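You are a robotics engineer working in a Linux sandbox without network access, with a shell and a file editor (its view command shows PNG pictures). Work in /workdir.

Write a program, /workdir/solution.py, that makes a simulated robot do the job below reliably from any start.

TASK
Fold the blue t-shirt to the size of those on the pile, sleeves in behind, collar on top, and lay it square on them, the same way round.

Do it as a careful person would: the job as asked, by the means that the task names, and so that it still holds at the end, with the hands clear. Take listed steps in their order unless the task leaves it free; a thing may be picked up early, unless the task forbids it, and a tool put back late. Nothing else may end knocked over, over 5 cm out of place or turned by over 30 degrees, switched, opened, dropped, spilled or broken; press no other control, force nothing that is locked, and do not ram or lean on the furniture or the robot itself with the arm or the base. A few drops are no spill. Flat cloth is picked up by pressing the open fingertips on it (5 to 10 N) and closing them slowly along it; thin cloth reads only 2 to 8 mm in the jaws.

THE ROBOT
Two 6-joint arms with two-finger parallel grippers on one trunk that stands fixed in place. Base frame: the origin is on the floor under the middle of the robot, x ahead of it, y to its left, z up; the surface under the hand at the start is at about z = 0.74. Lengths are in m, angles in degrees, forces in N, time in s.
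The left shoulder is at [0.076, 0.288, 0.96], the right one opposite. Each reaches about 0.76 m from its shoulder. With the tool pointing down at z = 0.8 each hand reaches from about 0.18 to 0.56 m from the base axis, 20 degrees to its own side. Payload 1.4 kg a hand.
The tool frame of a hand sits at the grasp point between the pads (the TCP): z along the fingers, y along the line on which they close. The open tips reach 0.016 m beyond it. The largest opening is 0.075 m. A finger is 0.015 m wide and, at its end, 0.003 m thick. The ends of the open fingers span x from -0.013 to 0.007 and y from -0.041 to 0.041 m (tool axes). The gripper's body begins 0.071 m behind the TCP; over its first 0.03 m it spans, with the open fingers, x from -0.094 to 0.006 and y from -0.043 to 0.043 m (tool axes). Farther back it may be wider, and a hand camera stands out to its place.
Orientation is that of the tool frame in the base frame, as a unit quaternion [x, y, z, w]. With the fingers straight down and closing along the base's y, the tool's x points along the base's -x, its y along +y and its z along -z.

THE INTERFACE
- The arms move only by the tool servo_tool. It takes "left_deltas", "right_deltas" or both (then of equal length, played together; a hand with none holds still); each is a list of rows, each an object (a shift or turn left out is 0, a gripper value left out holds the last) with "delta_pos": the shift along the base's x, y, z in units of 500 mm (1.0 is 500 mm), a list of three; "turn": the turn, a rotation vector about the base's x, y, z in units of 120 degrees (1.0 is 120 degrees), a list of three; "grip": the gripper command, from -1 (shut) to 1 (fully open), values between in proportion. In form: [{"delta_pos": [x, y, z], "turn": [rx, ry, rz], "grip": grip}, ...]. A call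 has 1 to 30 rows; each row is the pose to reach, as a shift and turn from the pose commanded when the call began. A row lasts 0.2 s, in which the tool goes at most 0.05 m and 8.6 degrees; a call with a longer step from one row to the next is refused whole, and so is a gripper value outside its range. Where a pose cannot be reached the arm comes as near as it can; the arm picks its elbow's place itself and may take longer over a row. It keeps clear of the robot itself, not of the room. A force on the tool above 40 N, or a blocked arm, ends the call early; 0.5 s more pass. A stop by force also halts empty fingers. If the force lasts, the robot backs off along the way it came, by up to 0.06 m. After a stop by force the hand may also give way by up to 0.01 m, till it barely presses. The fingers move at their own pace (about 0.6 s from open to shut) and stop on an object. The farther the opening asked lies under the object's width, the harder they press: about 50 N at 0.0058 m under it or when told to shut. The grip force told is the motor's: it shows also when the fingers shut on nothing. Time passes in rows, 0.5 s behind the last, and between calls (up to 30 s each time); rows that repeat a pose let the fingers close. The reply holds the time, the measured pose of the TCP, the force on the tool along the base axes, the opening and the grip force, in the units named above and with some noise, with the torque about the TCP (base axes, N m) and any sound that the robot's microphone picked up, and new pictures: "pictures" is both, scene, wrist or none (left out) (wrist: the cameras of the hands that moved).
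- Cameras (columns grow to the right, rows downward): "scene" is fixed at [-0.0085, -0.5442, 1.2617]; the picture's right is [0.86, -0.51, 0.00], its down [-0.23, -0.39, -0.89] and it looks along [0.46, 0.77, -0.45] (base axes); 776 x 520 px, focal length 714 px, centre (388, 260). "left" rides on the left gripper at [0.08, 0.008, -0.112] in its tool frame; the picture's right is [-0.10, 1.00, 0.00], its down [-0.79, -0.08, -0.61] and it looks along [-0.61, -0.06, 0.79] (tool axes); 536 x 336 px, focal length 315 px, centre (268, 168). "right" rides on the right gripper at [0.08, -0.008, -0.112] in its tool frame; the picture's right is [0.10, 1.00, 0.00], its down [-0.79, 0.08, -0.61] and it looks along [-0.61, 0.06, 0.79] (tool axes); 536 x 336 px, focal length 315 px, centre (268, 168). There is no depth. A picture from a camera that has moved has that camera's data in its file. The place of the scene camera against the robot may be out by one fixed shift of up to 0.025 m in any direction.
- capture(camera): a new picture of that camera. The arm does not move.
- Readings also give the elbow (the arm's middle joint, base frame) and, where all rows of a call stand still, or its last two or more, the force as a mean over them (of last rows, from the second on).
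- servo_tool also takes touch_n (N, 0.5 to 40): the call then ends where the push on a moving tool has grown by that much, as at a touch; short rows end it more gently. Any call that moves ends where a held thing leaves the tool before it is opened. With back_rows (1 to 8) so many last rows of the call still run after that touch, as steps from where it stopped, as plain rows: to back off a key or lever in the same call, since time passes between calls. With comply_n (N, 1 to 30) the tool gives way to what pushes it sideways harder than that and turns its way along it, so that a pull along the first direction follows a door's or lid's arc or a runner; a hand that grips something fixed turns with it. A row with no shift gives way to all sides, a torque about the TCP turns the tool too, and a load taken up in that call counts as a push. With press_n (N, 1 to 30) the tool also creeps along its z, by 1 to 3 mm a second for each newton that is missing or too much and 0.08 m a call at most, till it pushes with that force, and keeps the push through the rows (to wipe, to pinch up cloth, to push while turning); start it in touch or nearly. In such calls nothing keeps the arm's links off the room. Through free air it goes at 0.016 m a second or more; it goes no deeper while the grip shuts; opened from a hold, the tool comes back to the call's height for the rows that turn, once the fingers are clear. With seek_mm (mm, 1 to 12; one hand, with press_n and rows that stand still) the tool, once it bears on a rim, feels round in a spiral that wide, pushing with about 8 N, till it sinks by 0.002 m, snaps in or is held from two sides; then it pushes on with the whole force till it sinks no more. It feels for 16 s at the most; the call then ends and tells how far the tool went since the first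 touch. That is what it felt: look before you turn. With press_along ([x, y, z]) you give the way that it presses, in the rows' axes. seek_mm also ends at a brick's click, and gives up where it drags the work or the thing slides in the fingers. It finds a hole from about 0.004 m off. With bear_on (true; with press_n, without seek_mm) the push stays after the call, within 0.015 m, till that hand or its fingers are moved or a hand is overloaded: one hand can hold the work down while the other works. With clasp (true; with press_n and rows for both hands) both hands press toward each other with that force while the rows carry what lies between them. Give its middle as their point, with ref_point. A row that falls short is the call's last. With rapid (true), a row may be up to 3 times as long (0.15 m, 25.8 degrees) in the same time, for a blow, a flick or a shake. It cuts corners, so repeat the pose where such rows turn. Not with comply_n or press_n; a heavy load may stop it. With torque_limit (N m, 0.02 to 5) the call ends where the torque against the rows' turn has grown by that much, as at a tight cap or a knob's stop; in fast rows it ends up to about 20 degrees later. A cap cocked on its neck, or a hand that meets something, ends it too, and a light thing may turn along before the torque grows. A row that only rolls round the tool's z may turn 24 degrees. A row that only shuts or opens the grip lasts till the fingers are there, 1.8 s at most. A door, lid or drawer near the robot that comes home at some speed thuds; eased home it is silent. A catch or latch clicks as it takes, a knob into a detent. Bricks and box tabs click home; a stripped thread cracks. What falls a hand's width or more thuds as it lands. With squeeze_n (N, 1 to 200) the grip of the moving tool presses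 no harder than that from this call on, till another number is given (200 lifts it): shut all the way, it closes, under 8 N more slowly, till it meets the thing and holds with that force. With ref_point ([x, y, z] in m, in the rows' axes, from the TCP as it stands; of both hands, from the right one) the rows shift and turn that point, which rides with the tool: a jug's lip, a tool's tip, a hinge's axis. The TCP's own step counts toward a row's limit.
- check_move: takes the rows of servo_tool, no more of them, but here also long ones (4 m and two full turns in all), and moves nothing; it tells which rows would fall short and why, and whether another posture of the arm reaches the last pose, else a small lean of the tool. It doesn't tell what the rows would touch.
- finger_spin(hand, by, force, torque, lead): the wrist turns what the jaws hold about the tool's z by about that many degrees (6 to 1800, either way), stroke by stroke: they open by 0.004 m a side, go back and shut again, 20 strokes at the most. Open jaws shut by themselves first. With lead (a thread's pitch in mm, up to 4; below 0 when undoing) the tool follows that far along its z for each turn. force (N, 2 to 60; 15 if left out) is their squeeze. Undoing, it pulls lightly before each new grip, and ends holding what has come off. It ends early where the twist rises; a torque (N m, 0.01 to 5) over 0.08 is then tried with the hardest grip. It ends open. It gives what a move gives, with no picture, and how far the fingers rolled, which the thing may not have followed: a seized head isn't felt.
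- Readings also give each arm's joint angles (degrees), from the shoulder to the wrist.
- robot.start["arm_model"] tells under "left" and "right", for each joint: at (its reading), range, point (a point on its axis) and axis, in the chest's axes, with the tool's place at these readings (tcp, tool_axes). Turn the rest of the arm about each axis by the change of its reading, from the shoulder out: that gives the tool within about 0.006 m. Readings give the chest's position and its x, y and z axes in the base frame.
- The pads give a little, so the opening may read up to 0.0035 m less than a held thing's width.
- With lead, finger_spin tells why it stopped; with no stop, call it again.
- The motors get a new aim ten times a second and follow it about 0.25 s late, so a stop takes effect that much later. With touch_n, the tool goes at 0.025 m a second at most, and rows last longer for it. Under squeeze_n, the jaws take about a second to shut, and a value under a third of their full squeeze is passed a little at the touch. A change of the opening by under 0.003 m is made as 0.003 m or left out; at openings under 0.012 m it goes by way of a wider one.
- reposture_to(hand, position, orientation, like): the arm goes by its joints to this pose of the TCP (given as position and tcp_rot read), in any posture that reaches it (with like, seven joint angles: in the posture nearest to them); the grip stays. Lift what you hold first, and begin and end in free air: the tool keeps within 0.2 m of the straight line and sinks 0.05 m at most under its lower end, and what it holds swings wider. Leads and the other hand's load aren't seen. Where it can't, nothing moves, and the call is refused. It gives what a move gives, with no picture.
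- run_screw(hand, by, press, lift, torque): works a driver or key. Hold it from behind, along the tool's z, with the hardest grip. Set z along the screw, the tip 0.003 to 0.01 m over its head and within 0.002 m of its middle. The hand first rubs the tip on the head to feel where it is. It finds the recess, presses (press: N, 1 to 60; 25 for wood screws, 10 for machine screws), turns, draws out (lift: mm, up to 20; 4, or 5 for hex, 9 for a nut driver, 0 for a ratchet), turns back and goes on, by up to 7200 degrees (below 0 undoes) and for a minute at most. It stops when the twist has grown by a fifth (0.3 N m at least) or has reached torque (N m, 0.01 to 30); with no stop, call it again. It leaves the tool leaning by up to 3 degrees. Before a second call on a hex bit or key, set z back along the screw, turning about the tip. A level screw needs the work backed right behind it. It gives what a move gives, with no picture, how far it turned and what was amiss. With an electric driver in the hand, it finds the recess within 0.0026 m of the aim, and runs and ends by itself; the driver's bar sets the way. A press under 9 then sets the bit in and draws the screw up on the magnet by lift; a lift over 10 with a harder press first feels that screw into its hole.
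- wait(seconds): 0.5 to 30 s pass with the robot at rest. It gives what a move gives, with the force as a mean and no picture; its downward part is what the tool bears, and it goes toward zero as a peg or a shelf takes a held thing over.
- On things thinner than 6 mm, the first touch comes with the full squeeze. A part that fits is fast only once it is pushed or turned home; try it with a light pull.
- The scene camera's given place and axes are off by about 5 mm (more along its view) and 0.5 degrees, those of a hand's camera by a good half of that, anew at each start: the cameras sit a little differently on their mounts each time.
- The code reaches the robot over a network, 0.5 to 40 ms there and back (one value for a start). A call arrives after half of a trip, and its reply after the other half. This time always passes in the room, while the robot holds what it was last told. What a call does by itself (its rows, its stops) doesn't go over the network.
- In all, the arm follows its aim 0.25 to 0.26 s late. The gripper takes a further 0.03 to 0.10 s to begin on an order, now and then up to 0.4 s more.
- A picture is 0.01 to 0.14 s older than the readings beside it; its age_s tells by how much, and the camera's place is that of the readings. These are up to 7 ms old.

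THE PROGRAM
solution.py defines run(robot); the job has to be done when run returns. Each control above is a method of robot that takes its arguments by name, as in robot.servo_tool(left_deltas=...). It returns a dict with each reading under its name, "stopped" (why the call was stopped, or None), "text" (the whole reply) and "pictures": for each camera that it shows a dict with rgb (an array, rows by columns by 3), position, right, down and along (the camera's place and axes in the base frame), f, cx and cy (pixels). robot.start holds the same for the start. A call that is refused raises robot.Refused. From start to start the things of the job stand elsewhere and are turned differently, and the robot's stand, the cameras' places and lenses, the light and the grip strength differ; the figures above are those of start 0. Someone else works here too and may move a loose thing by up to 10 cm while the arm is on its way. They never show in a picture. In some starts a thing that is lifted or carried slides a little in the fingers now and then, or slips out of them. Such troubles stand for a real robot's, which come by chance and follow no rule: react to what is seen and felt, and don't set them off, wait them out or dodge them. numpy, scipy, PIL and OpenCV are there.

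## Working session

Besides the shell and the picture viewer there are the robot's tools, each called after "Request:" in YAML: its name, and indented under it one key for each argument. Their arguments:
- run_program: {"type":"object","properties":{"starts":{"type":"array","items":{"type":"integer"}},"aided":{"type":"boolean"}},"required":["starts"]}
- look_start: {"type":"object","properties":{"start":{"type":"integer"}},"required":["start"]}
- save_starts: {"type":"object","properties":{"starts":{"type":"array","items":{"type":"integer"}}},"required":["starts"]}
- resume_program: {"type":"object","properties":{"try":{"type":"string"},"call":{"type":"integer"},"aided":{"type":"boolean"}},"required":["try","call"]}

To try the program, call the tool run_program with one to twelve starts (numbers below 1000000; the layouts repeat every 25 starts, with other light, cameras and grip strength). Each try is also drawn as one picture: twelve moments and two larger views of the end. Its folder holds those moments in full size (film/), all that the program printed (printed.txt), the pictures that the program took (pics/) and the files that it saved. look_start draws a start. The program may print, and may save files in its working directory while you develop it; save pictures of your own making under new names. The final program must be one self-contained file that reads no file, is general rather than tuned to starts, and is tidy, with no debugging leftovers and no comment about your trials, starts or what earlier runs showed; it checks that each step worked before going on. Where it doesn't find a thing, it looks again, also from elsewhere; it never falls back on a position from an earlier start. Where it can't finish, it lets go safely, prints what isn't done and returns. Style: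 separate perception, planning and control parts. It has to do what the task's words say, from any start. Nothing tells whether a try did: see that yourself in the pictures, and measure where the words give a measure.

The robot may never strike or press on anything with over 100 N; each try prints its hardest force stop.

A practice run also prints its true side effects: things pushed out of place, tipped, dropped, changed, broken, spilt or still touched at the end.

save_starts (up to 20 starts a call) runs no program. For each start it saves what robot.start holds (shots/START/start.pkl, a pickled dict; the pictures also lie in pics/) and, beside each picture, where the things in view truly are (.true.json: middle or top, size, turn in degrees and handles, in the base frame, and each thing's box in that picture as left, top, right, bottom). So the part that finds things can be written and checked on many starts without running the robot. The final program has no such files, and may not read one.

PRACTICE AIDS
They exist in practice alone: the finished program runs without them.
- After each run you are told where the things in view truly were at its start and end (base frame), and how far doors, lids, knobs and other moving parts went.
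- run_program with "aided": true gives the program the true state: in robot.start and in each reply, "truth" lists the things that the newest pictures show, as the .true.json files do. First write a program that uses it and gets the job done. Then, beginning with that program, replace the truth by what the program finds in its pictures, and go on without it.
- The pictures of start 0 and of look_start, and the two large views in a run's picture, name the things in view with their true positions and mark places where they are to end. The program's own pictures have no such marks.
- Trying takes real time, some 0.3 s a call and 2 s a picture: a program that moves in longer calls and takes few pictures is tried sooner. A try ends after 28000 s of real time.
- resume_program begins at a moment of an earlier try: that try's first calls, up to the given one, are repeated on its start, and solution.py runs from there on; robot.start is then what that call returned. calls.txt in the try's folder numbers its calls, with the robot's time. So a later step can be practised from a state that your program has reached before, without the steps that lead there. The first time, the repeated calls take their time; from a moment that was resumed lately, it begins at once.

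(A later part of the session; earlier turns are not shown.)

Request:
run_program:
  starts: [31,56,81,106,131,156,181,206,231,256,281,306]
  aided: true

```text
start 31: the program ran to its end; ended at 43 s after 9 calls; force stops 0; side effects: none; picture: runs/014_start31/film.png
truly, at the start (base frame, m): blue t-shirt middle [0.478, 0.039, 0.742], its own corners (two of the hem, then the upper outer ends) [[0.271, 0.236, 0.742], [0.226, -0.094, 0.742], [0.557, -0.226, 0.743], [0.626, 0.274, 0.743]], the middle of its top edge [0.679, 0.012, 0.742], 100% lying open; red oak leaf middle [0.332, 0.47, 0.753], turned -90.0 degrees; leaf rest middle [0.375, 0.47, 0.746], turned -90.0 degrees; yellow beech leaf middle [0.417, 0.47, 0.753], turned -90.0 degrees; folded pink t-shirt middle [0.377, -0.385, 0.771], turned -89.0 degrees; green salal leaf middle [0.247, 0.47, 0.753], turned -90.0 degrees; folded cream t-shirt middle [0.387, -0.381, 0.75], turned -91.0 degrees; press lid middle [0.502, 0.47, 0.758], turned -90.0 degrees
truly, at the end (base frame, m): blue t-shirt middle [0.468, -0.017, 0.746], its own corners (two of the hem, then the upper outer ends) [[0.351, 0.215, 0.742], [0.499, 0.204, 0.753], [0.426, -0.132, 0.76], [0.274, -0.109, 0.741]], the middle of its top edge [0.501, -0.205, 0.742], 70% lying open; folded pink t-shirt middle [0.377, -0.385, 0.771], turned -89.0 degrees; folded cream t-shirt middle [0.387, -0.381, 0.75], turned -91.0 degrees; leaf rest middle [0.375, 0.47, 0.746], turned -90.0 degrees; red oak leaf middle [0.332, 0.47, 0.753], turned -90.0 degrees; green salal leaf middle [0.247, 0.47, 0.753], turned -90.0 degrees

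start 56: the program ran to its end; ended at 39 s after 9 calls; force stops 0; side effects: none; picture: runs/014_start56/film.png
truly, at the start (base frame, m): blue t-shirt middle [0.478, 0.039, 0.742], its own corners (two of the hem, then the upper outer ends) [[0.271, 0.236, 0.742], [0.226, -0.094, 0.742], [0.557, -0.226, 0.743], [0.626, 0.274, 0.743]], the middle of its top edge [0.679, 0.012, 0.742], 100% lying open; folded pink t-shirt middle [0.377, -0.385, 0.771], turned -89.0 degrees; folded cream t-shirt middle [0.387, -0.381, 0.75], turned -91.0 degrees; red oak leaf middle [0.332, 0.47, 0.753], turned -90.0 degrees; yellow beech leaf middle [0.417, 0.47, 0.753], turned -90.0 degrees; leaf rest middle [0.375, 0.47, 0.746], turned -90.0 degrees; green salal leaf middle [0.247, 0.47, 0.753], turned -90.0 degrees; press lid middle [0.502, 0.47, 0.758], turned -90.0 degrees
truly, at the end (base frame, m): blue t-shirt middle [0.467, -0.016, 0.745], its own corners (two of the hem, then the upper outer ends) [[0.351, 0.218, 0.742], [0.498, 0.206, 0.752], [0.426, -0.134, 0.748], [0.261, -0.113, 0.741]], the middle of its top edge [0.494, -0.214, 0.742], 73% lying open; folded pink t-shirt middle [0.377, -0.385, 0.771], turned -89.0 degrees; folded cream t-shirt middle [0.387, -0.381, 0.75], turned -91.0 degrees; leaf rest middle [0.375, 0.47, 0.746], turned -90.0 degrees; red oak leaf middle [0.332, 0.47, 0.753], turned -90.0 degrees; green salal leaf middle [0.247, 0.47, 0.753], turned -90.0 degrees

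start 81: the program ran to its end; ended at 35 s after 9 calls; force stops 0; side effects: none; picture: runs/014_start81/film.png
truly, at the start (base frame, m): blue t-shirt middle [0.478, 0.039, 0.742], its own corners (two of the hem, then the upper outer ends) [[0.271, 0.236, 0.742], [0.226, -0.094, 0.742], [0.557, -0.226, 0.743], [0.626, 0.274, 0.743]], the middle of its top edge [0.679, 0.012, 0.742], 100% lying open; red oak leaf middle [0.332, 0.47, 0.753], turned -90.0 degrees; yellow beech leaf middle [0.417, 0.47, 0.753], turned -90.0 degrees; leaf rest middle [0.375, 0.47, 0.746], turned -90.0 degrees; green salal leaf middle [0.247, 0.47, 0.753], turned -90.0 degrees; press lid middle [0.502, 0.47, 0.758], turned -90.0 degrees; folded pink t-shirt middle [0.377, -0.385, 0.771], turned -89.0 degrees; folded cream t-shirt middle [0.387, -0.381, 0.75], turned -91.0 degrees
truly, at the end (base frame, m): blue t-shirt middle [0.498, -0.014, 0.745], its own corners (two of the hem, then the upper outer ends) [[0.387, 0.221, 0.742], [0.532, 0.207, 0.752], [0.454, -0.13, 0.755], [0.298, -0.096, 0.741]], the middle of its top edge [0.524, -0.211, 0.742], 72% lying open; folded pink t-shirt middle [0.377, -0.385, 0.771], turned -89.0 degrees; folded cream t-shirt middle [0.387, -0.381, 0.75], turned -91.0 degrees; yellow beech leaf middle [0.417, 0.47, 0.753], turned -90.0 degrees; press lid middle [0.502, 0.47, 0.758], turned -90.0 degrees; leaf rest middle [0.375, 0.47, 0.746], turned -90.0 degrees; red oak leaf middle [0.332, 0.47, 0.753], turned -90.0 degrees; green salal leaf middle [0.247, 0.47, 0.753], turned -90.0 degrees

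start 106: the program ran to its end; ended at 31 s after 9 calls; force stops 0; side effects: none; picture: runs/014_start106/film.png
truly, at the start (base frame, m): blue t-shirt middle [0.478, 0.039, 0.742], its own corners (two of the hem, then the upper outer ends) [[0.271, 0.236, 0.742], [0.226, -0.094, 0.742], [0.557, -0.226, 0.743], [0.626, 0.274, 0.743]], the middle of its top edge [0.679, 0.012, 0.742], 100% lying open; folded pink t-shirt middle [0.377, -0.385, 0.771], turned -89.0 degrees; folded cream t-shirt middle [0.387, -0.381, 0.75], turned -91.0 degrees; red oak leaf middle [0.332, 0.47, 0.753], turned -90.0 degrees; leaf rest middle [0.375, 0.47, 0.746], turned -90.0 degrees; yellow beech leaf middle [0.417, 0.47, 0.753], turned -90.0 degrees; press lid middle [0.502, 0.47, 0.758], turned -90.0 degrees
truly, at the end (base frame, m): blue t-shirt middle [0.473, -0.013, 0.745], its own corners (two of the hem, then the upper outer ends) [[0.358, 0.221, 0.742], [0.501, 0.211, 0.75], [0.433, -0.137, 0.751], [0.275, -0.109, 0.741]], the middle of its top edge [0.501, -0.21, 0.742], 73% lying open; folded pink t-shirt middle [0.377, -0.385, 0.771], turned -89.0 degrees; folded cream t-shirt middle [0.387, -0.381, 0.75], turned -91.0 degrees

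start 131: the program ran to its end; ended at 31 s after 9 calls; force stops 0; side effects: none; picture: runs/014_start131/film.png
truly, at the start (base frame, m): blue t-shirt middle [0.478, 0.039, 0.742], its own corners (two of the hem, then the upper outer ends) [[0.271, 0.236, 0.742], [0.226, -0.094, 0.742], [0.558, -0.226, 0.743], [0.626, 0.274, 0.743]], the middle of its top edge [0.679, 0.012, 0.742], 100% lying open; folded pink t-shirt middle [0.377, -0.385, 0.771], turned -89.0 degrees; folded cream t-shirt middle [0.387, -0.38, 0.75], turned -91.0 degrees; red oak leaf middle [0.332, 0.47, 0.753], turned -90.0 degrees; leaf rest middle [0.374, 0.47, 0.746], turned -90.0 degrees; yellow beech leaf middle [0.417, 0.47, 0.753], turned -90.0 degrees
truly, at the end (base frame, m): blue t-shirt middle [0.379, -0.156, 0.753], its own corners (two of the hem, then the upper outer ends) [[0.397, -0.174, 0.742], [0.199, -0.11, 0.753], [0.456, -0.266, 0.741], [0.264, -0.175, 0.745]], the middle of its top edge [0.491, -0.234, 0.742], 36% lying open; folded pink t-shirt middle [0.377, -0.385, 0.771], turned -89.0 degrees; folded cream t-shirt middle [0.387, -0.38, 0.75], turned -91.0 degrees

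start 156: the program ran to its end; ended at 35 s after 9 calls; force stops 0; side effects: none; picture: runs/014_start156/film.png
truly, at the start (base frame, m): blue t-shirt middle [0.478, 0.039, 0.742], its own corners (two of the hem, then the upper outer ends) [[0.271, 0.236, 0.742], [0.226, -0.094, 0.742], [0.557, -0.226, 0.743], [0.626, 0.274, 0.743]], the middle of its top edge [0.679, 0.012, 0.742], 100% lying open; folded pink t-shirt middle [0.377, -0.385, 0.771], turned -89.0 degrees; folded cream t-shirt middle [0.387, -0.381, 0.75], turned -91.0 degrees; red oak leaf middle [0.332, 0.47, 0.753], turned -90.0 degrees; green salal leaf middle [0.247, 0.47, 0.753], turned -90.0 degrees; leaf rest middle [0.375, 0.47, 0.746], turned -90.0 degrees; yellow beech leaf middle [0.417, 0.47, 0.753], turned -90.0 degrees; press lid middle [0.502, 0.47, 0.758], turned -90.0 degrees
truly, at the end (base frame, m): blue t-shirt middle [0.468, -0.014, 0.746], its own corners (two of the hem, then the upper outer ends) [[0.356, 0.219, 0.742], [0.498, 0.207, 0.752], [0.424, -0.135, 0.757], [0.276, -0.103, 0.741]], the middle of its top edge [0.498, -0.207, 0.742], 71% lying open; folded pink t-shirt middle [0.377, -0.385, 0.771], turned -89.0 degrees; folded cream t-shirt middle [0.387, -0.381, 0.75], turned -91.0 degrees; leaf rest middle [0.375, 0.47, 0.746], turned -90.0 degrees; red oak leaf middle [0.332, 0.47, 0.753], turned -90.0 degrees; green salal leaf middle [0.247, 0.47, 0.753], turned -90.0 degrees

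start 181: the program ran to its end; ended at 29 s after 9 calls; force stops 0; side effects: none; picture: runs/014_start181/film.png
truly, at the start (base frame, m): blue t-shirt middle [0.478, 0.039, 0.742], its own corners (two of the hem, then the upper outer ends) [[0.271, 0.236, 0.742], [0.226, -0.094, 0.742], [0.557, -0.226, 0.743], [0.626, 0.274, 0.743]], the middle of its top edge [0.679, 0.012, 0.742], 100% lying open; folded pink t-shirt middle [0.377, -0.385, 0.771], turned -89.0 degrees; folded cream t-shirt middle [0.387, -0.381, 0.75], turned -91.0 degrees; red oak leaf middle [0.332, 0.47, 0.753], turned -90.0 degrees; green salal leaf middle [0.247, 0.47, 0.753], turned -90.0 degrees; leaf rest middle [0.375, 0.47, 0.746], turned -90.0 degrees; yellow beech leaf middle [0.417, 0.47, 0.753], turned -90.0 degrees; press lid middle [0.502, 0.47, 0.758], turned -90.0 degrees
truly, at the end (base frame, m): blue t-shirt middle [0.473, -0.014, 0.745], its own corners (two of the hem, then the upper outer ends) [[0.364, 0.223, 0.742], [0.506, 0.206, 0.747], [0.429, -0.134, 0.747], [0.276, -0.109, 0.741]], the middle of its top edge [0.495, -0.213, 0.742], 73% lying open; folded pink t-shirt middle [0.377, -0.385, 0.771], turned -89.0 degrees; folded cream t-shirt middle [0.387, -0.381, 0.75], turned -91.0 degrees; leaf rest middle [0.375, 0.47, 0.746], turned -90.0 degrees; red oak leaf middle [0.332, 0.47, 0.753], turned -90.0 degrees; green salal leaf middle [0.247, 0.47, 0.753], turned -90.0 degrees

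start 206: the program ran to its end; ended at 35 s after 9 calls; force stops 0; side effects: none; picture: runs/014_start206/film.png
truly, at the start (base frame, m): blue t-shirt middle [0.478, 0.039, 0.742], its own corners (two of the hem, then the upper outer ends) [[0.271, 0.236, 0.742], [0.226, -0.094, 0.742], [0.557, -0.226, 0.743], [0.626, 0.274, 0.743]], the middle of its top edge [0.679, 0.012, 0.742], 100% lying open; red oak leaf middle [0.332, 0.47, 0.753], turned -90.0 degrees; folded pink t-shirt middle [0.377, -0.385, 0.771], turned -89.0 degrees; leaf rest middle [0.375, 0.47, 0.746], turned -90.0 degrees; yellow beech leaf middle [0.417, 0.47, 0.753], turned -90.0 degrees; folded cream t-shirt middle [0.387, -0.381, 0.75], turned -91.0 degrees; green salal leaf middle [0.247, 0.47, 0.753], turned -90.0 degrees; press lid middle [0.502, 0.47, 0.758], turned -90.0 degrees
truly, at the end (base frame, m): blue t-shirt middle [0.482, -0.022, 0.746], its own corners (two of the hem, then the upper outer ends) [[0.36, 0.202, 0.742], [0.506, 0.201, 0.757], [0.433, -0.13, 0.76], [0.3, -0.113, 0.741]], the middle of its top edge [0.525, -0.2, 0.742], 68% lying open; folded pink t-shirt middle [0.377, -0.385, 0.771], turned -89.0 degrees; folded cream t-shirt middle [0.387, -0.381, 0.75], turned -91.0 degrees; yellow beech leaf middle [0.417, 0.47, 0.753], turned -90.0 degrees; press lid middle [0.502, 0.47, 0.758], turned -90.0 degrees; leaf rest middle [0.375, 0.47, 0.746], turned -90.0 degrees; red oak leaf middle [0.332, 0.47, 0.753], turned -90.0 degrees; green salal leaf middle [0.247, 0.47, 0.753], turned -90.0 degrees

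start 231: the program ran to its end; ended at 40 s after 9 calls; force stops 0; side effects: none; picture: runs/014_start231/film.png
truly, at the start (base frame, m): blue t-shirt middle [0.478, 0.039, 0.742], its own corners (two of the hem, then the upper outer ends) [[0.271, 0.236, 0.742], [0.226, -0.094, 0.742], [0.557, -0.226, 0.743], [0.626, 0.274, 0.743]], the middle of its top edge [0.679, 0.012, 0.742], 100% lying open; folded pink t-shirt middle [0.377, -0.385, 0.771], turned -89.0 degrees; folded cream t-shirt middle [0.387, -0.381, 0.75], turned -91.0 degrees; red oak leaf middle [0.332, 0.47, 0.753], turned -90.0 degrees; green salal leaf middle [0.247, 0.47, 0.753], turned -90.0 degrees; leaf rest middle [0.375, 0.47, 0.746], turned -90.0 degrees; yellow beech leaf middle [0.417, 0.47, 0.753], turned -90.0 degrees; press lid middle [0.502, 0.47, 0.758], turned -90.0 degrees
truly, at the end (base frame, m): blue t-shirt middle [0.481, -0.022, 0.747], its own corners (two of the hem, then the upper outer ends) [[0.348, 0.199, 0.742], [0.498, 0.201, 0.753], [0.432, -0.135, 0.754], [0.312, -0.123, 0.741]], the middle of its top edge [0.535, -0.195, 0.742], 67% lying open; folded pink t-shirt middle [0.377, -0.385, 0.771], turned -89.0 degrees; folded cream t-shirt middle [0.387, -0.381, 0.75], turned -91.0 degrees; leaf rest middle [0.375, 0.47, 0.746], turned -90.0 degrees; red oak leaf middle [0.332, 0.47, 0.753], turned -90.0 degrees; green salal leaf middle [0.247, 0.47, 0.753], turned -90.0 degrees

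start 256: the program ran to its end; ended at 35 s after 9 calls; force stops 0; side effects: none; picture: runs/014_start256/film.png
truly, at the start (base frame, m): blue t-shirt middle [0.478, 0.039, 0.742], its own corners (two of the hem, then the upper outer ends) [[0.271, 0.236, 0.742], [0.226, -0.094, 0.742], [0.557, -0.226, 0.743], [0.626, 0.274, 0.743]], the middle of its top edge [0.679, 0.012, 0.742], 100% lying open; folded pink t-shirt middle [0.377, -0.385, 0.771], turned -89.0 degrees; folded cream t-shirt middle [0.387, -0.381, 0.75], turned -91.0 degrees; red oak leaf middle [0.332, 0.47, 0.753], turned -90.0 degrees; yellow beech leaf middle [0.417, 0.47, 0.753], turned -90.0 degrees; leaf rest middle [0.375, 0.47, 0.746], turned -90.0 degrees; green salal leaf middle [0.247, 0.47, 0.753], turned -90.0 degrees; press lid middle [0.502, 0.47, 0.758], turned -90.0 degrees
truly, at the end (base frame, m): blue t-shirt middle [0.474, -0.013, 0.746], its own corners (two of the hem, then the upper outer ends) [[0.362, 0.221, 0.742], [0.509, 0.207, 0.754], [0.43, -0.124, 0.764], [0.275, -0.096, 0.741]], the middle of its top edge [0.495, -0.206, 0.742], 71% lying open; folded pink t-shirt middle [0.377, -0.385, 0.771], turned -89.0 degrees; folded cream t-shirt middle [0.387, -0.381, 0.75], turned -91.0 degrees; press lid middle [0.502, 0.47, 0.758], turned -90.0 degrees; leaf rest middle [0.375, 0.47, 0.746], turned -90.0 degrees; red oak leaf middle [0.332, 0.47, 0.753], turned -90.0 degrees; green salal leaf middle [0.247, 0.47, 0.753], turned -90.0 degrees

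start 281: the program ran to its end; ended at 35 s after 9 calls; force stops 0; side effects: none; picture: runs/014_start281/film.png
truly, at the start (base frame, m): blue t-shirt middle [0.478, 0.039, 0.742], its own corners (two of the hem, then the upper outer ends) [[0.271, 0.236, 0.742], [0.226, -0.094, 0.742], [0.557, -0.226, 0.743], [0.626, 0.274, 0.743]], the middle of its top edge [0.679, 0.012, 0.742], 100% lying open; folded pink t-shirt middle [0.377, -0.385, 0.771], turned -89.0 degrees; folded cream t-shirt middle [0.387, -0.381, 0.75], turned -91.0 degrees; leaf rest middle [0.375, 0.47, 0.746], turned -90.0 degrees; yellow beech leaf middle [0.417, 0.47, 0.753], turned -90.0 degrees; press lid middle [0.502, 0.47, 0.758], turned -90.0 degrees
truly, at the end (base frame, m): blue t-shirt middle [0.471, -0.013, 0.745], its own corners (two of the hem, then the upper outer ends) [[0.36, 0.223, 0.742], [0.504, 0.207, 0.752], [0.427, -0.129, 0.752], [0.267, -0.107, 0.741]], the middle of its top edge [0.498, -0.206, 0.742], 73% lying open; folded pink t-shirt middle [0.377, -0.385, 0.771], turned -89.0 degrees; folded cream t-shirt middle [0.387, -0.381, 0.75], turned -91.0 degrees

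start 306: the program ran to its end; ended at 35 s after 9 calls; force stops 0; side effects: none; picture: runs/014_start306/film.png
truly, at the start (base frame, m): blue t-shirt middle [0.478, 0.039, 0.742], its own corners (two of the hem, then the upper outer ends) [[0.271, 0.236, 0.742], [0.226, -0.094, 0.742], [0.558, -0.226, 0.743], [0.626, 0.274, 0.743]], the middle of its top edge [0.679, 0.012, 0.742], 100% lying open; folded pink t-shirt middle [0.377, -0.385, 0.771], turned -89.0 degrees; folded cream t-shirt middle [0.387, -0.38, 0.75], turned -91.0 degrees; red oak leaf middle [0.332, 0.47, 0.753], turned -90.0 degrees; leaf rest middle [0.374, 0.47, 0.746], turned -90.0 degrees; yellow beech leaf middle [0.417, 0.47, 0.753], turned -90.0 degrees; press lid middle [0.502, 0.47, 0.758], turned -90.0 degrees
truly, at the end (base frame, m): blue t-shirt middle [0.453, -0.021, 0.746], its own corners (two of the hem, then the upper outer ends) [[0.325, 0.202, 0.742], [0.476, 0.199, 0.755], [0.407, -0.132, 0.755], [0.269, -0.103, 0.741]], the middle of its top edge [0.49, -0.203, 0.742], 68% lying open; folded pink t-shirt middle [0.377, -0.385, 0.771], turned -89.0 degrees; folded cream t-shirt middle [0.387, -0.38, 0.75], turned -91.0 degrees
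```

```bash
cd /workdir; cat dev/mont.py dev/common.py; ls runs/014_start106 runs/014_start106/pics runs/014_start106/film; cat runs/014_start106/log.txt
```

```text
import sys,glob,os
from PIL import Image,ImageDraw
out=sys.argv[1]; cols=int(sys.argv[2]); w=int(sys.argv[3]); fs=sys.argv[4:]
ims=[]
fs=[f for f in fs if os.path.exists(f) or print("missing",f)]
for f in fs:
    im=Image.open(f).convert('RGB')
    if f.endswith('left.png') or f.endswith('right.png'): im=im.rotate(180)
    im=im.resize((w,int(im.height*w/im.width)),Image.LANCZOS)
    ImageDraw.Draw(im).text((3,3),os.path.basename(f) if len(set(os.path.dirname(g) for g in fs))==1 else f[-32:],fill=(255,255,0)); ims.append(im)
h=max(i.height for i in ims); rows=(len(ims)+cols-1)//cols
W=Image.new('RGB',(cols*w,rows*h))
for k,im in enumerate(ims): W.paste(im,((k%cols)*w,(k//cols)*h))
W.save(out)
import json,pickle,numpy as np,cv2
def load(i):
    s=pickle.load(open(f'/workdir/shots/{i}/start.pkl','rb'))
    t=json.load(open(f'/workdir/shots/{i}/pics/000_scene.true.json'))['things']
    return s,{o['name']:o for o in t}
def project(p,P):
    d=np.asarray(P,float)-np.asarray(p['position'])
    z=d@np.asarray(p['along'])
    return np.stack([p['cx']+p['f']*(d@np.asarray(p['right']))/z,p['cy']+p['f']*(d@np.asarray(p['down']))/z],-1),z
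def shirt_pose(o):
    c=np.array(o['centre'][:2]); n=np.array(o['neck'][:2]); d=n-c
    return c,np.arctan2(d[1],d[0])
def rect(p,origin,ang,ur,vr,res,z=0.742):
    u=np.arange(ur[1],ur[0],-res); v=np.arange(vr[1],vr[0],-res)
    U,V=np.meshgrid(u,v,indexing='ij')
    X=origin[0]+U*np.cos(ang)-V*np.sin(ang); Y=origin[1]+U*np.sin(ang)+V*np.cos(ang)
    px,zz=project(p,np.stack([X,Y,np.full_like(X,z)],-1))
    px[zz<0.01]=-10
    return cv2.remap(np.ascontiguousarray(p['rgb']),px[...,0].astype('f4')-0.5,px[...,1].astype('f4')-0.5,cv2.INTER_LINEAR)
def loadpic(path):
    p=json.load(open(path[:-4]+'.json')); p['rgb']=cv2.imread(path)[...,::-1].copy(); return p
def grid(im,ur,vr,res,step=0.05):
    im=im.copy(); ov=im.copy()
    for u in np.arange(np.ceil(ur[0]/step)*step,ur[1],step): cv2.line(ov,(0,int((ur[1]-u)/res)),(5000,int((ur[1]-u)/res)),(255,255,255),1)
    for v in np.arange(np.ceil(vr[0]/step)*step,vr[1],step): cv2.line(ov,(int((vr[1]-v)/res),0),(int((vr[1]-v)/res),5000),(255,255,255),1)
    return cv2.addWeighted(im,0.7,ov,0.3,0)
def tile(ims,cols):
    ims=list(ims)+[ims[0]*0]*(-len(ims)%cols)
    return np.vstack([np.hstack(ims[k:k+cols]) for k in range(0,len(ims),cols)])
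runs/014_start106:
calls.txt
film
film.png
log.txt
pics
printed.txt
solution.py

runs/014_start106/film:
00_0s.png
01_0s.png
02_8s.png
03_8s.png
04_19s.png
05_19s.png
06_24s.png
07_24s.png
08_31s.png
09_31s.png
10_31s.png
11_31s.png

runs/014_start106/pics:
000_left.json
000_left.png
000_right.json
000_right.png
000_scene.json
000_scene.png
006_scene.json
006_scene.png
011_left.json
011_left.png
011_right.json
011_right.png
011_scene.json
011_scene.png
VAR {'off': 10}
   TRUTH [[0.271, 0.236, 0.742], [0.226, -0.094, 0.742], [0.557, -0.226, 0.743], [0.626, 0.274, 0.743]] [0.679, 0.012, 0.742] 0.749
   ease right [0 0 0 0 0 0 3 6]
[above] #1 t=2.2 wall=3
     r [ 0.621 -0.072  0.894] err [-2. -3.  4.] [ 0.  0. -0.] F [-3.7 -3.  -0.7] gap 0.045 0.1
[above] #2 t=4.3 wall=6
     l [ 0.266 -0.018  0.779] err [-0.  2. -1.] [0. 0. 0.] F [-3.4  6.3  0.4] gap 0.045 0.0
     r [ 0.621 -0.069  0.783] err [-2. -0.  3.] [ 0. -0.  0.] F [-10.9  -5.5   0.4] gap 0.045 0.0
[press] #3 t=7.9 wall=44
     l [ 0.267 -0.022  0.744] err [  6. -12.  19.] [-3. -1. -0.] F [-1.4  3.1  8.8] gap 0.045 0.0
     r [ 0.625 -0.068  0.747] err [29. 12. 50.] [ 3. -6. -0.] F [-7.  -3.2 10. ] gap 0.045 0.1
[close] #4 t=12.8 wall=118
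     l [ 0.267 -0.024  0.743] err [  7. -13.  19.] [-3. -1.  0.] F [-0.1 -0.4  8.2] gap 0.003 52.6
     r [ 0.629 -0.064  0.748] err [32. 17. 51.] [ 3. -8.  0.] F [-4.4 -0.9  7.7] gap 0.003 51.7
   ease right [ 0  0  0  0  0  0  0  0  0  0  0  0  0  0  0  0  0  1  4  7 10 13 16]
   unwind right [ 0  0  0  0  0  0  0  0  0  0  0  0  0  0  0  2  5  8 11 14 17 20 23]
[hang] #5 t=18.8 wall=184
     l [0.201 0.166 1.017] err [  1. -10.  -3.] [-3.  0.  1.] F [ 1.1 -2.  -0.6] gap 0.003 52.5
     r [ 0.2   -0.171  1.096] err [-0.  5. -4.] [0. 1. 1.] F [ 2.3 -0.3 -2.7] gap 0.003 52.1
   TRUTH [[0.235, 0.168, 0.793], [0.191, 0.192, 0.947], [0.185, -0.165, 0.946], [0.254, -0.137, 0.772]] [0.234, -0.213, 1.018] 1.099
   ease left [ 0  0  0  0  0  0  0  0  0  0  0  0  0  2  5  8 11 14]
   ease right [10  7  4  1  0  0  0  0  0  0  0  0  0  0  3  6  9 12]
   unwind right [17 14 11  8  5  2  0  0  0  0  0  0  0  0  0  0  0  0]
[lay] #6 t=23.2 wall=227
     l [0.571 0.178 0.756] err [ 1. -3. -2.] [-0. -0.  0.] F [10.3 -4.3 -1.2] gap 0.003 52.2
     r [ 0.571 -0.176  0.763] err [1. 5. 5.] [ 0. -0.  0.] F [-1.8  0.5  0.4] gap 0.003 52.0
[open] #7 t=24.1 wall=234
     l [0.57  0.18  0.758] err [ 0. -1. -0.] [-0.  0.  0.] F [-4.8  0.8  0.2] gap 0.0201 0.0
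     r [ 0.571 -0.176  0.762] err [1. 5. 4.] [ 1. -0.  0.] F [4.2 1.  0.2] gap 0.0198 0.1
   ease left [ 6  7 10]
   ease right [ 4  7 10]
[away] #8 t=25.3 wall=242
     l [0.591 0.181 0.867] err [ 1. -0. -1.] [ 0.  0. -0.] F [11.1 -3.2  2.1] gap 0.0201 0.0
     r [ 0.591 -0.178  0.869] err [1. 3. 1.] [ 0. -0.  0.] F [12.1  2.2  2.4] gap 0.0198 0.1
   ease right [0 2 4 4 6 6 8 8 8 8 8 8 8 8 6 6 6 4 4 2 2 0 0 0 0]
[look1] #9 t=31.1 wall=251
     l [0.442 0.22  1.009] err [ 2. -0. -1.] [-0.  0. -0.] F [ 2.5 -0.5  1.2] gap 0.075 0.0
     r [ 0.44  -0.221  1.008] err [ 0. -1. -2.] [ 0.  0. -1.] F [3.8 1.3 1.7] gap 0.0747 0.1
   TRUTH [[0.358, 0.221, 0.742], [0.501, 0.211, 0.75], [0.433, -0.137, 0.751], [0.275, -0.109, 0.741]] [0.501, -0.21, 0.742] 0.766
```

View /workdir/runs/014_start106/film.png

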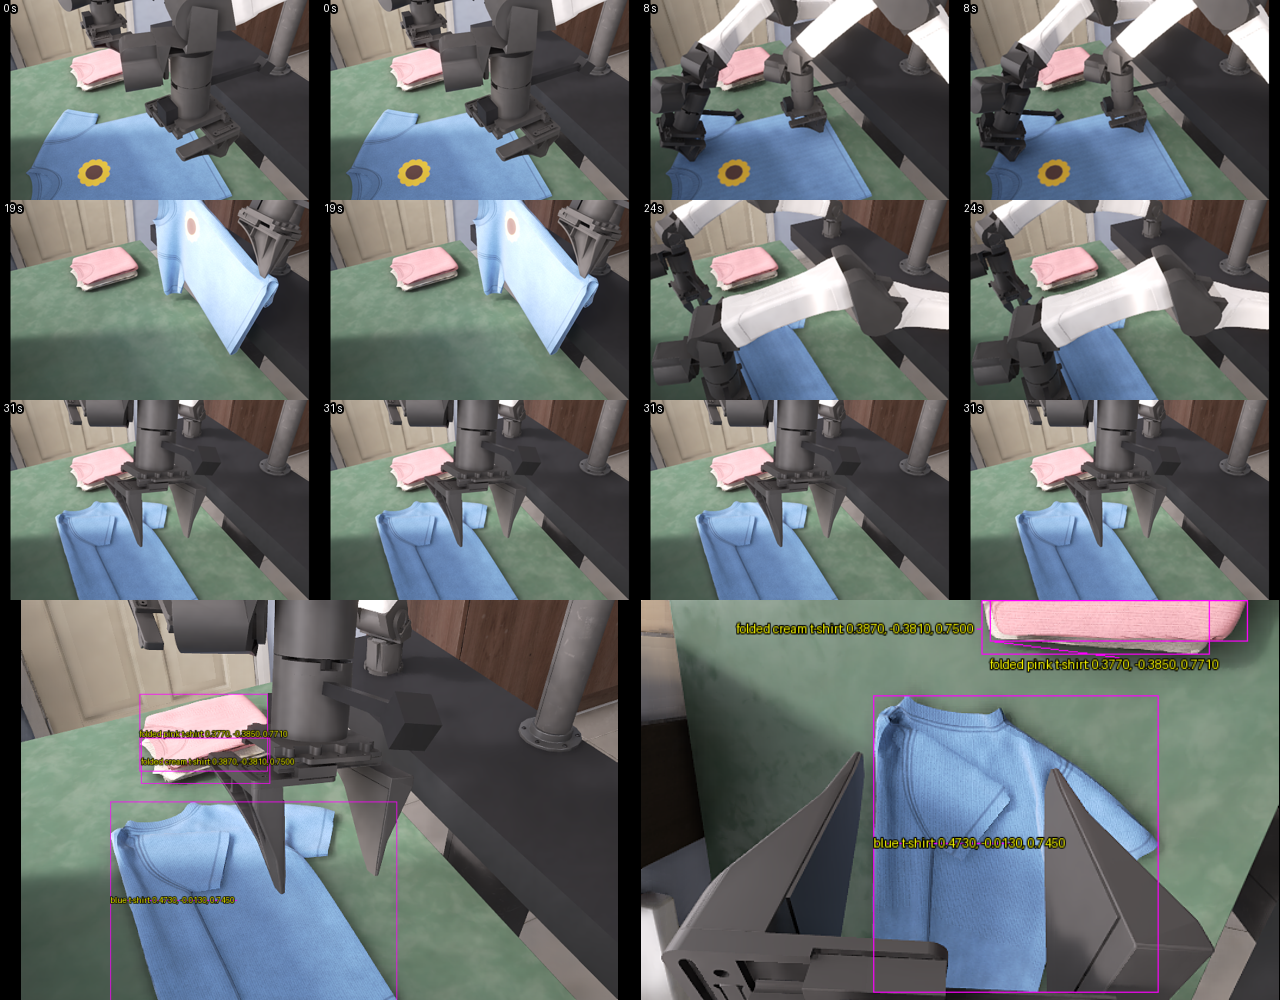

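```bash
cd /workdir; python dev/mont.py v/a.png 4 480 runs/014_start{106,31,56,181}/pics/011_left.png runs/014_start{106,31,56,181}/pics/011_right.png runs/014_start{106,31,56,181}/pics/011_scene.png
```

```text
missing runs/014_start31/pics/011_left.png
missing runs/014_start56/pics/011_left.png
missing runs/014_start31/pics/011_right.png
missing runs/014_start56/pics/011_right.png
missing runs/014_start31/pics/011_scene.png
missing runs/014_start56/pics/011_scene.png
```

View /workdir/v/a.png

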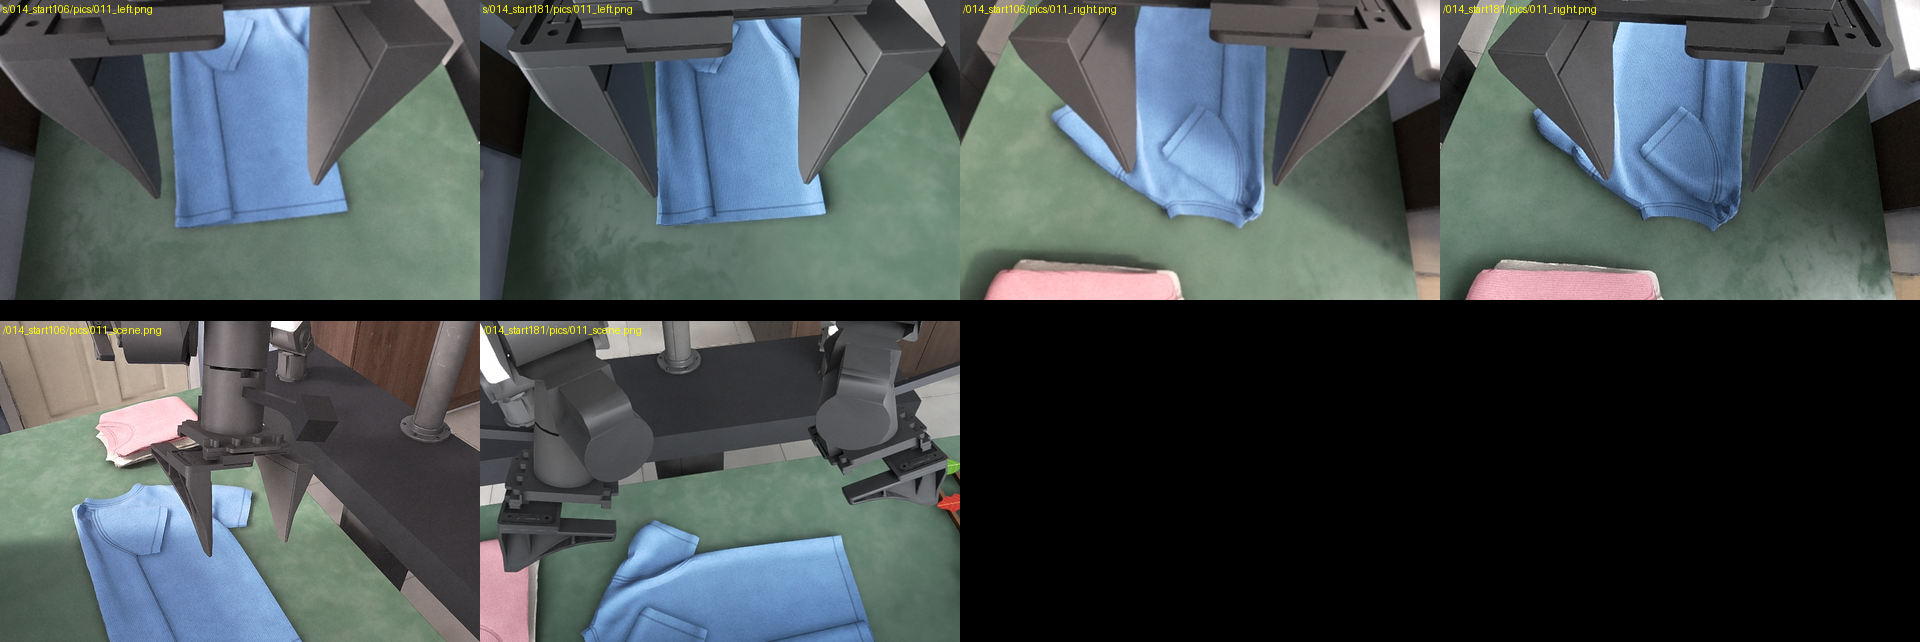

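```bash
cd /workdir; ls runs/014_start{31,56,81,156,256,281}/pics | grep png | tr '\n' ' '; python - <<'E'
import cv2,glob,numpy as np
ims=[]
for s in (106,181,31,56,156,281):
    f=sorted(glob.glob(f'runs/014_start{s}/pics/*_left.png'))[-1]
    im=cv2.imread(f)[::-1,::-1]
    im=cv2.resize(im[170:280,170:410],None,fx=3.5,fy=3.5,interpolation=cv2.INTER_CUBIC); cv2.putText(im,str(s),(5,25),0,0.8,(0,255,255),2); ims.append(im)
cv2.imwrite('v/a.png',np.vstack([np.hstack(ims[i:i+2]) for i in (0,2,4)]))
E
```

```text
000_left.png 000_right.png 000_scene.png 007_scene.png 012_left.png 012_right.png 012_scene.png 000_left.png 000_right.png 000_scene.png 007_scene.png 012_left.png 012_right.png 012_scene.png 000_left.png 000_right.png 000_scene.png 006_scene.png 011_left.png 011_right.png 011_scene.png 000_left.png 000_right.png 000_scene.png 007_scene.png 012_left.png 012_right.png 012_scene.png 000_left.png 000_right.png 000_scene.png 007_scene.png 012_left.png 012_right.png 012_scene.png 000_left.png 000_right.png 000_scene.png 006_scene.png 011_left.png 011_right.png 011_scene.png 
```

View /workdir/v/a.png

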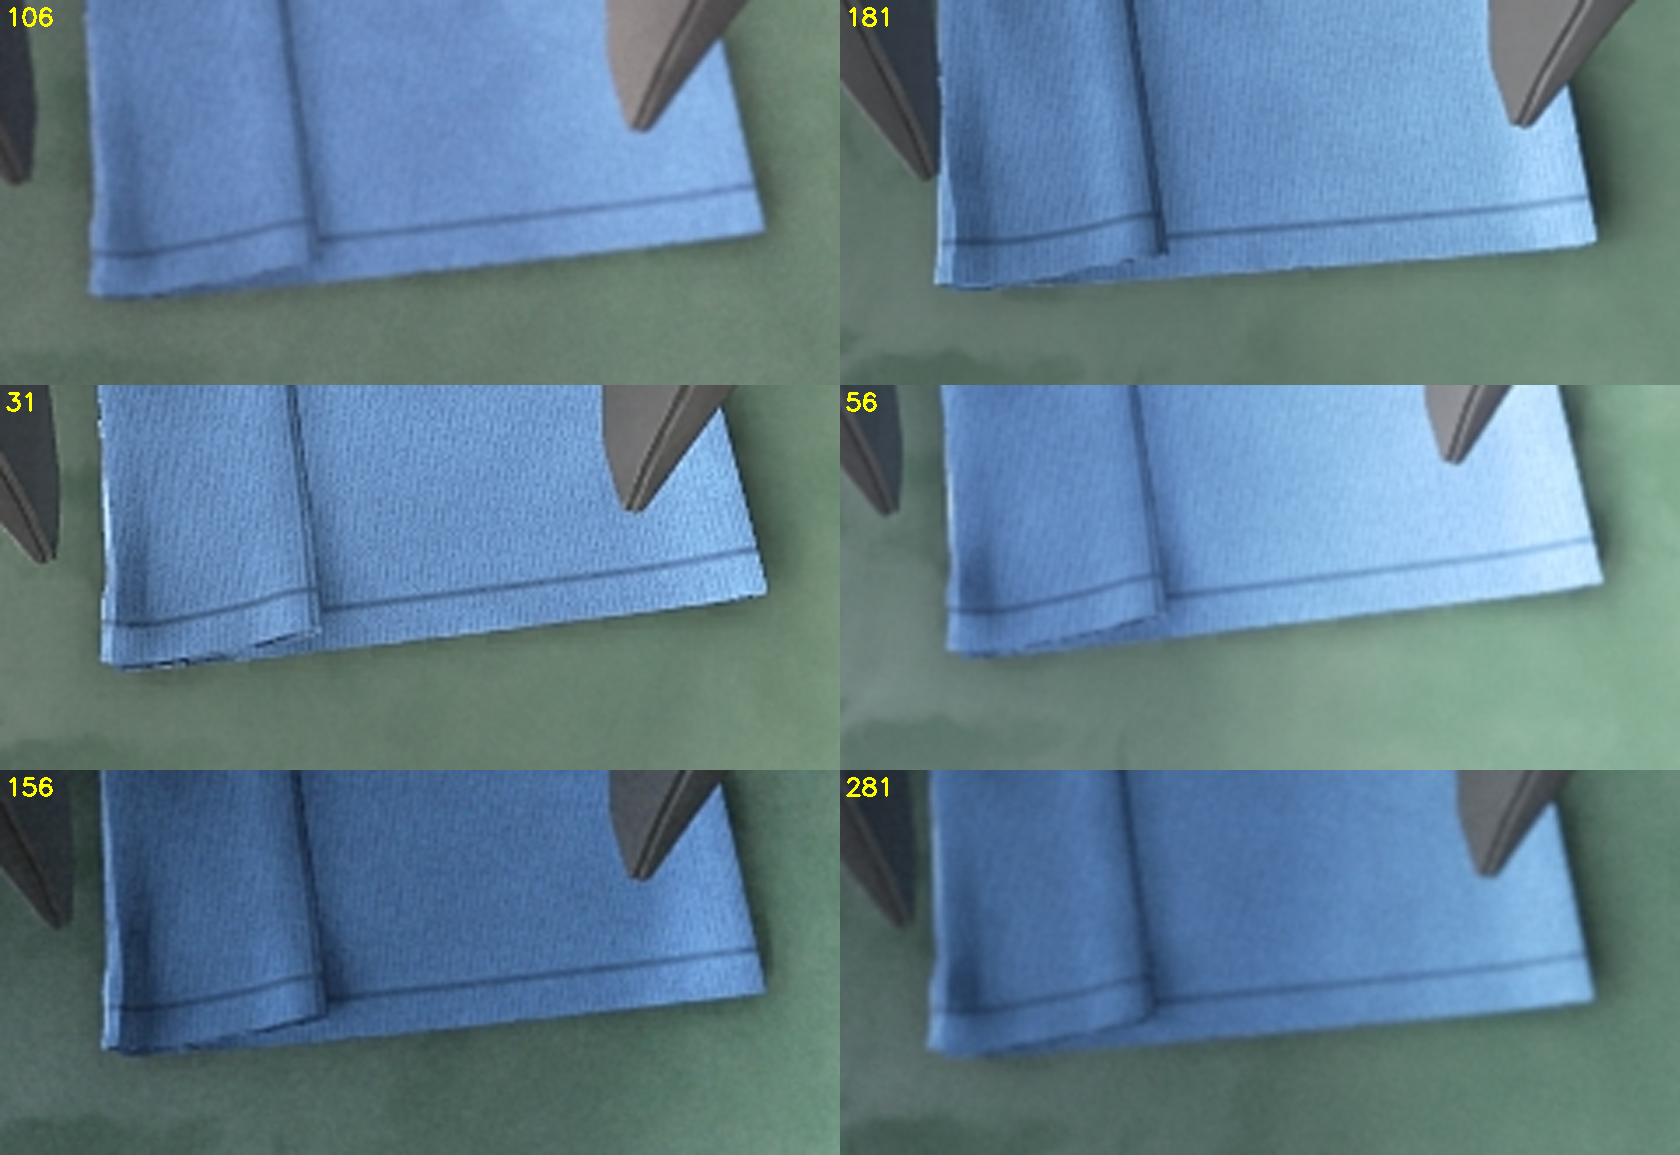

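```bash
cd /workdir; python dev/mont.py v/a.png 4 480 runs/014_start{31,56,81,156,206,231,256,281,306}/film/11_*.png; grep -h "gap" runs/014_start131/log.txt | head -12
```

```text
     r [ 0.621 -0.069  0.893] err [-1.  0.  3.] [-0.  0. -0.] F [6.4 3.  1.6] gap 0.0302 0.0
     l [ 0.266 -0.019  0.783] err [-0.  1.  3.] [-0.  0.  0.] F [-2.9  4.8  0.6] gap 0.0301 0.0
     r [ 0.621 -0.069  0.781] err [-2.  0.  1.] [ 0.  0. -0.] F [-3.6 -0.9  2.7] gap 0.0302 0.0
     l [ 0.267 -0.022  0.743] err [  7. -11.  19.] [-3. -1.  0.] F [0.  1.6 8.4] gap 0.0299 0.1
     r [ 0.623 -0.067  0.747] err [27. 13. 50.] [ 3. -6. -0.] F [-2.3 -0.5 10. ] gap 0.0302 0.0
     l [ 0.268 -0.024  0.743] err [  7. -13.  18.] [-3. -1.  0.] F [ 1.3 -2.3  8.1] gap 0.0 40.1
     r [ 0.626 -0.065  0.747] err [30. 15. 50.] [ 3. -6. -0.] F [-3.8 -1.7  8.8] gap 0.0021 51.8
     l [0.2   0.176 1.017] err [-0. -0. -3.] [-0.  0.  0.] F [ 0.8 -0.1 -0.8] gap 0.0 40.0
     r [ 0.198 -0.177  1.096] err [-2. -1. -4.] [-1.  1.  0.] F [ 0.1 -0.  -0.7] gap 0.0019 52.3
     l [0.571 0.181 0.76 ] err [ 1. -0.  2.] [ 0. -0. -0.] F [-11.9   3.7   0. ] gap 0.0 39.7
     r [ 0.569 -0.18   0.76 ] err [-1.  1.  2.] [ 0. -0.  0.] F [-5.7 -0.2  0.3] gap 0.0018 52.2
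     l [0.571 0.181 0.76 ] err [ 1. -0.  2.] [ 0. -0. -0.] F [-6.2  1.5  0.3] gap 0.02 0.1
```

View /workdir/v/a.png

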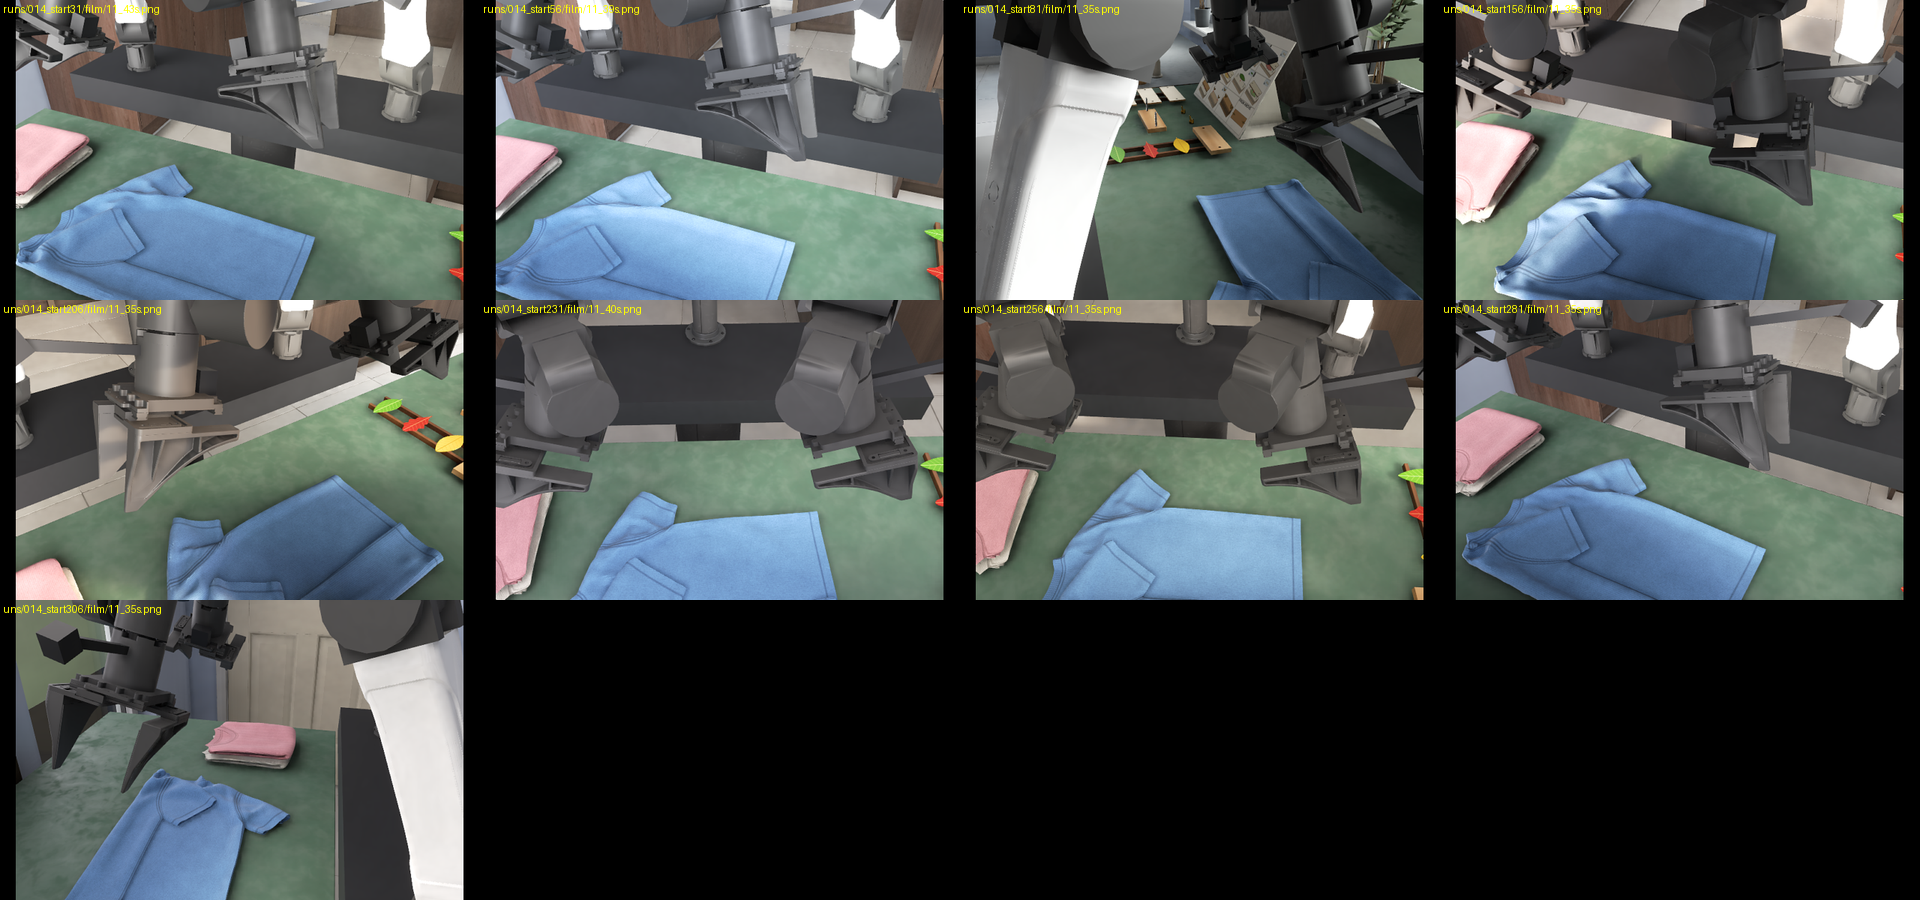

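```bash
cd /workdir; python - <<'E'
import cv2,glob,numpy as np
def crop(s,cam,x,y,w=160,h=110,rot=False):
    f=sorted(glob.glob(f'runs/014_start{s}/pics/*_{cam}.png'))[-1]
    im=cv2.imread(f)
    if rot: im=im[::-1,::-1]
    im=im[max(y-h//2,0):,max(x-w//2,0):][:h,:w]; im=cv2.copyMakeBorder(im,0,h-im.shape[0],0,w-im.shape[1],0)
    im=cv2.resize(im,None,fx=3.5,fy=3.5,interpolation=cv2.INTER_CUBIC); cv2.putText(im,f'{s} {cam}',(5,25),0,0.8,(0,255,255),2); return im
ims=[crop(81,'scene',530,335),crop(206,'scene',690,430),crop(306,'scene',250,320),crop(106,'scene',160,320),crop(281,'scene',70,430),crop(156,'scene',110,465),crop(106,'right',310,220,rot=True),crop(31,'right',310,220,rot=True),crop(56,'right',310,220,rot=True)]
cv2.imwrite('v/a.png',np.vstack([np.hstack(ims[i:i+3]) for i in (0,3,6)]))
E
```

```text
(no output)
```

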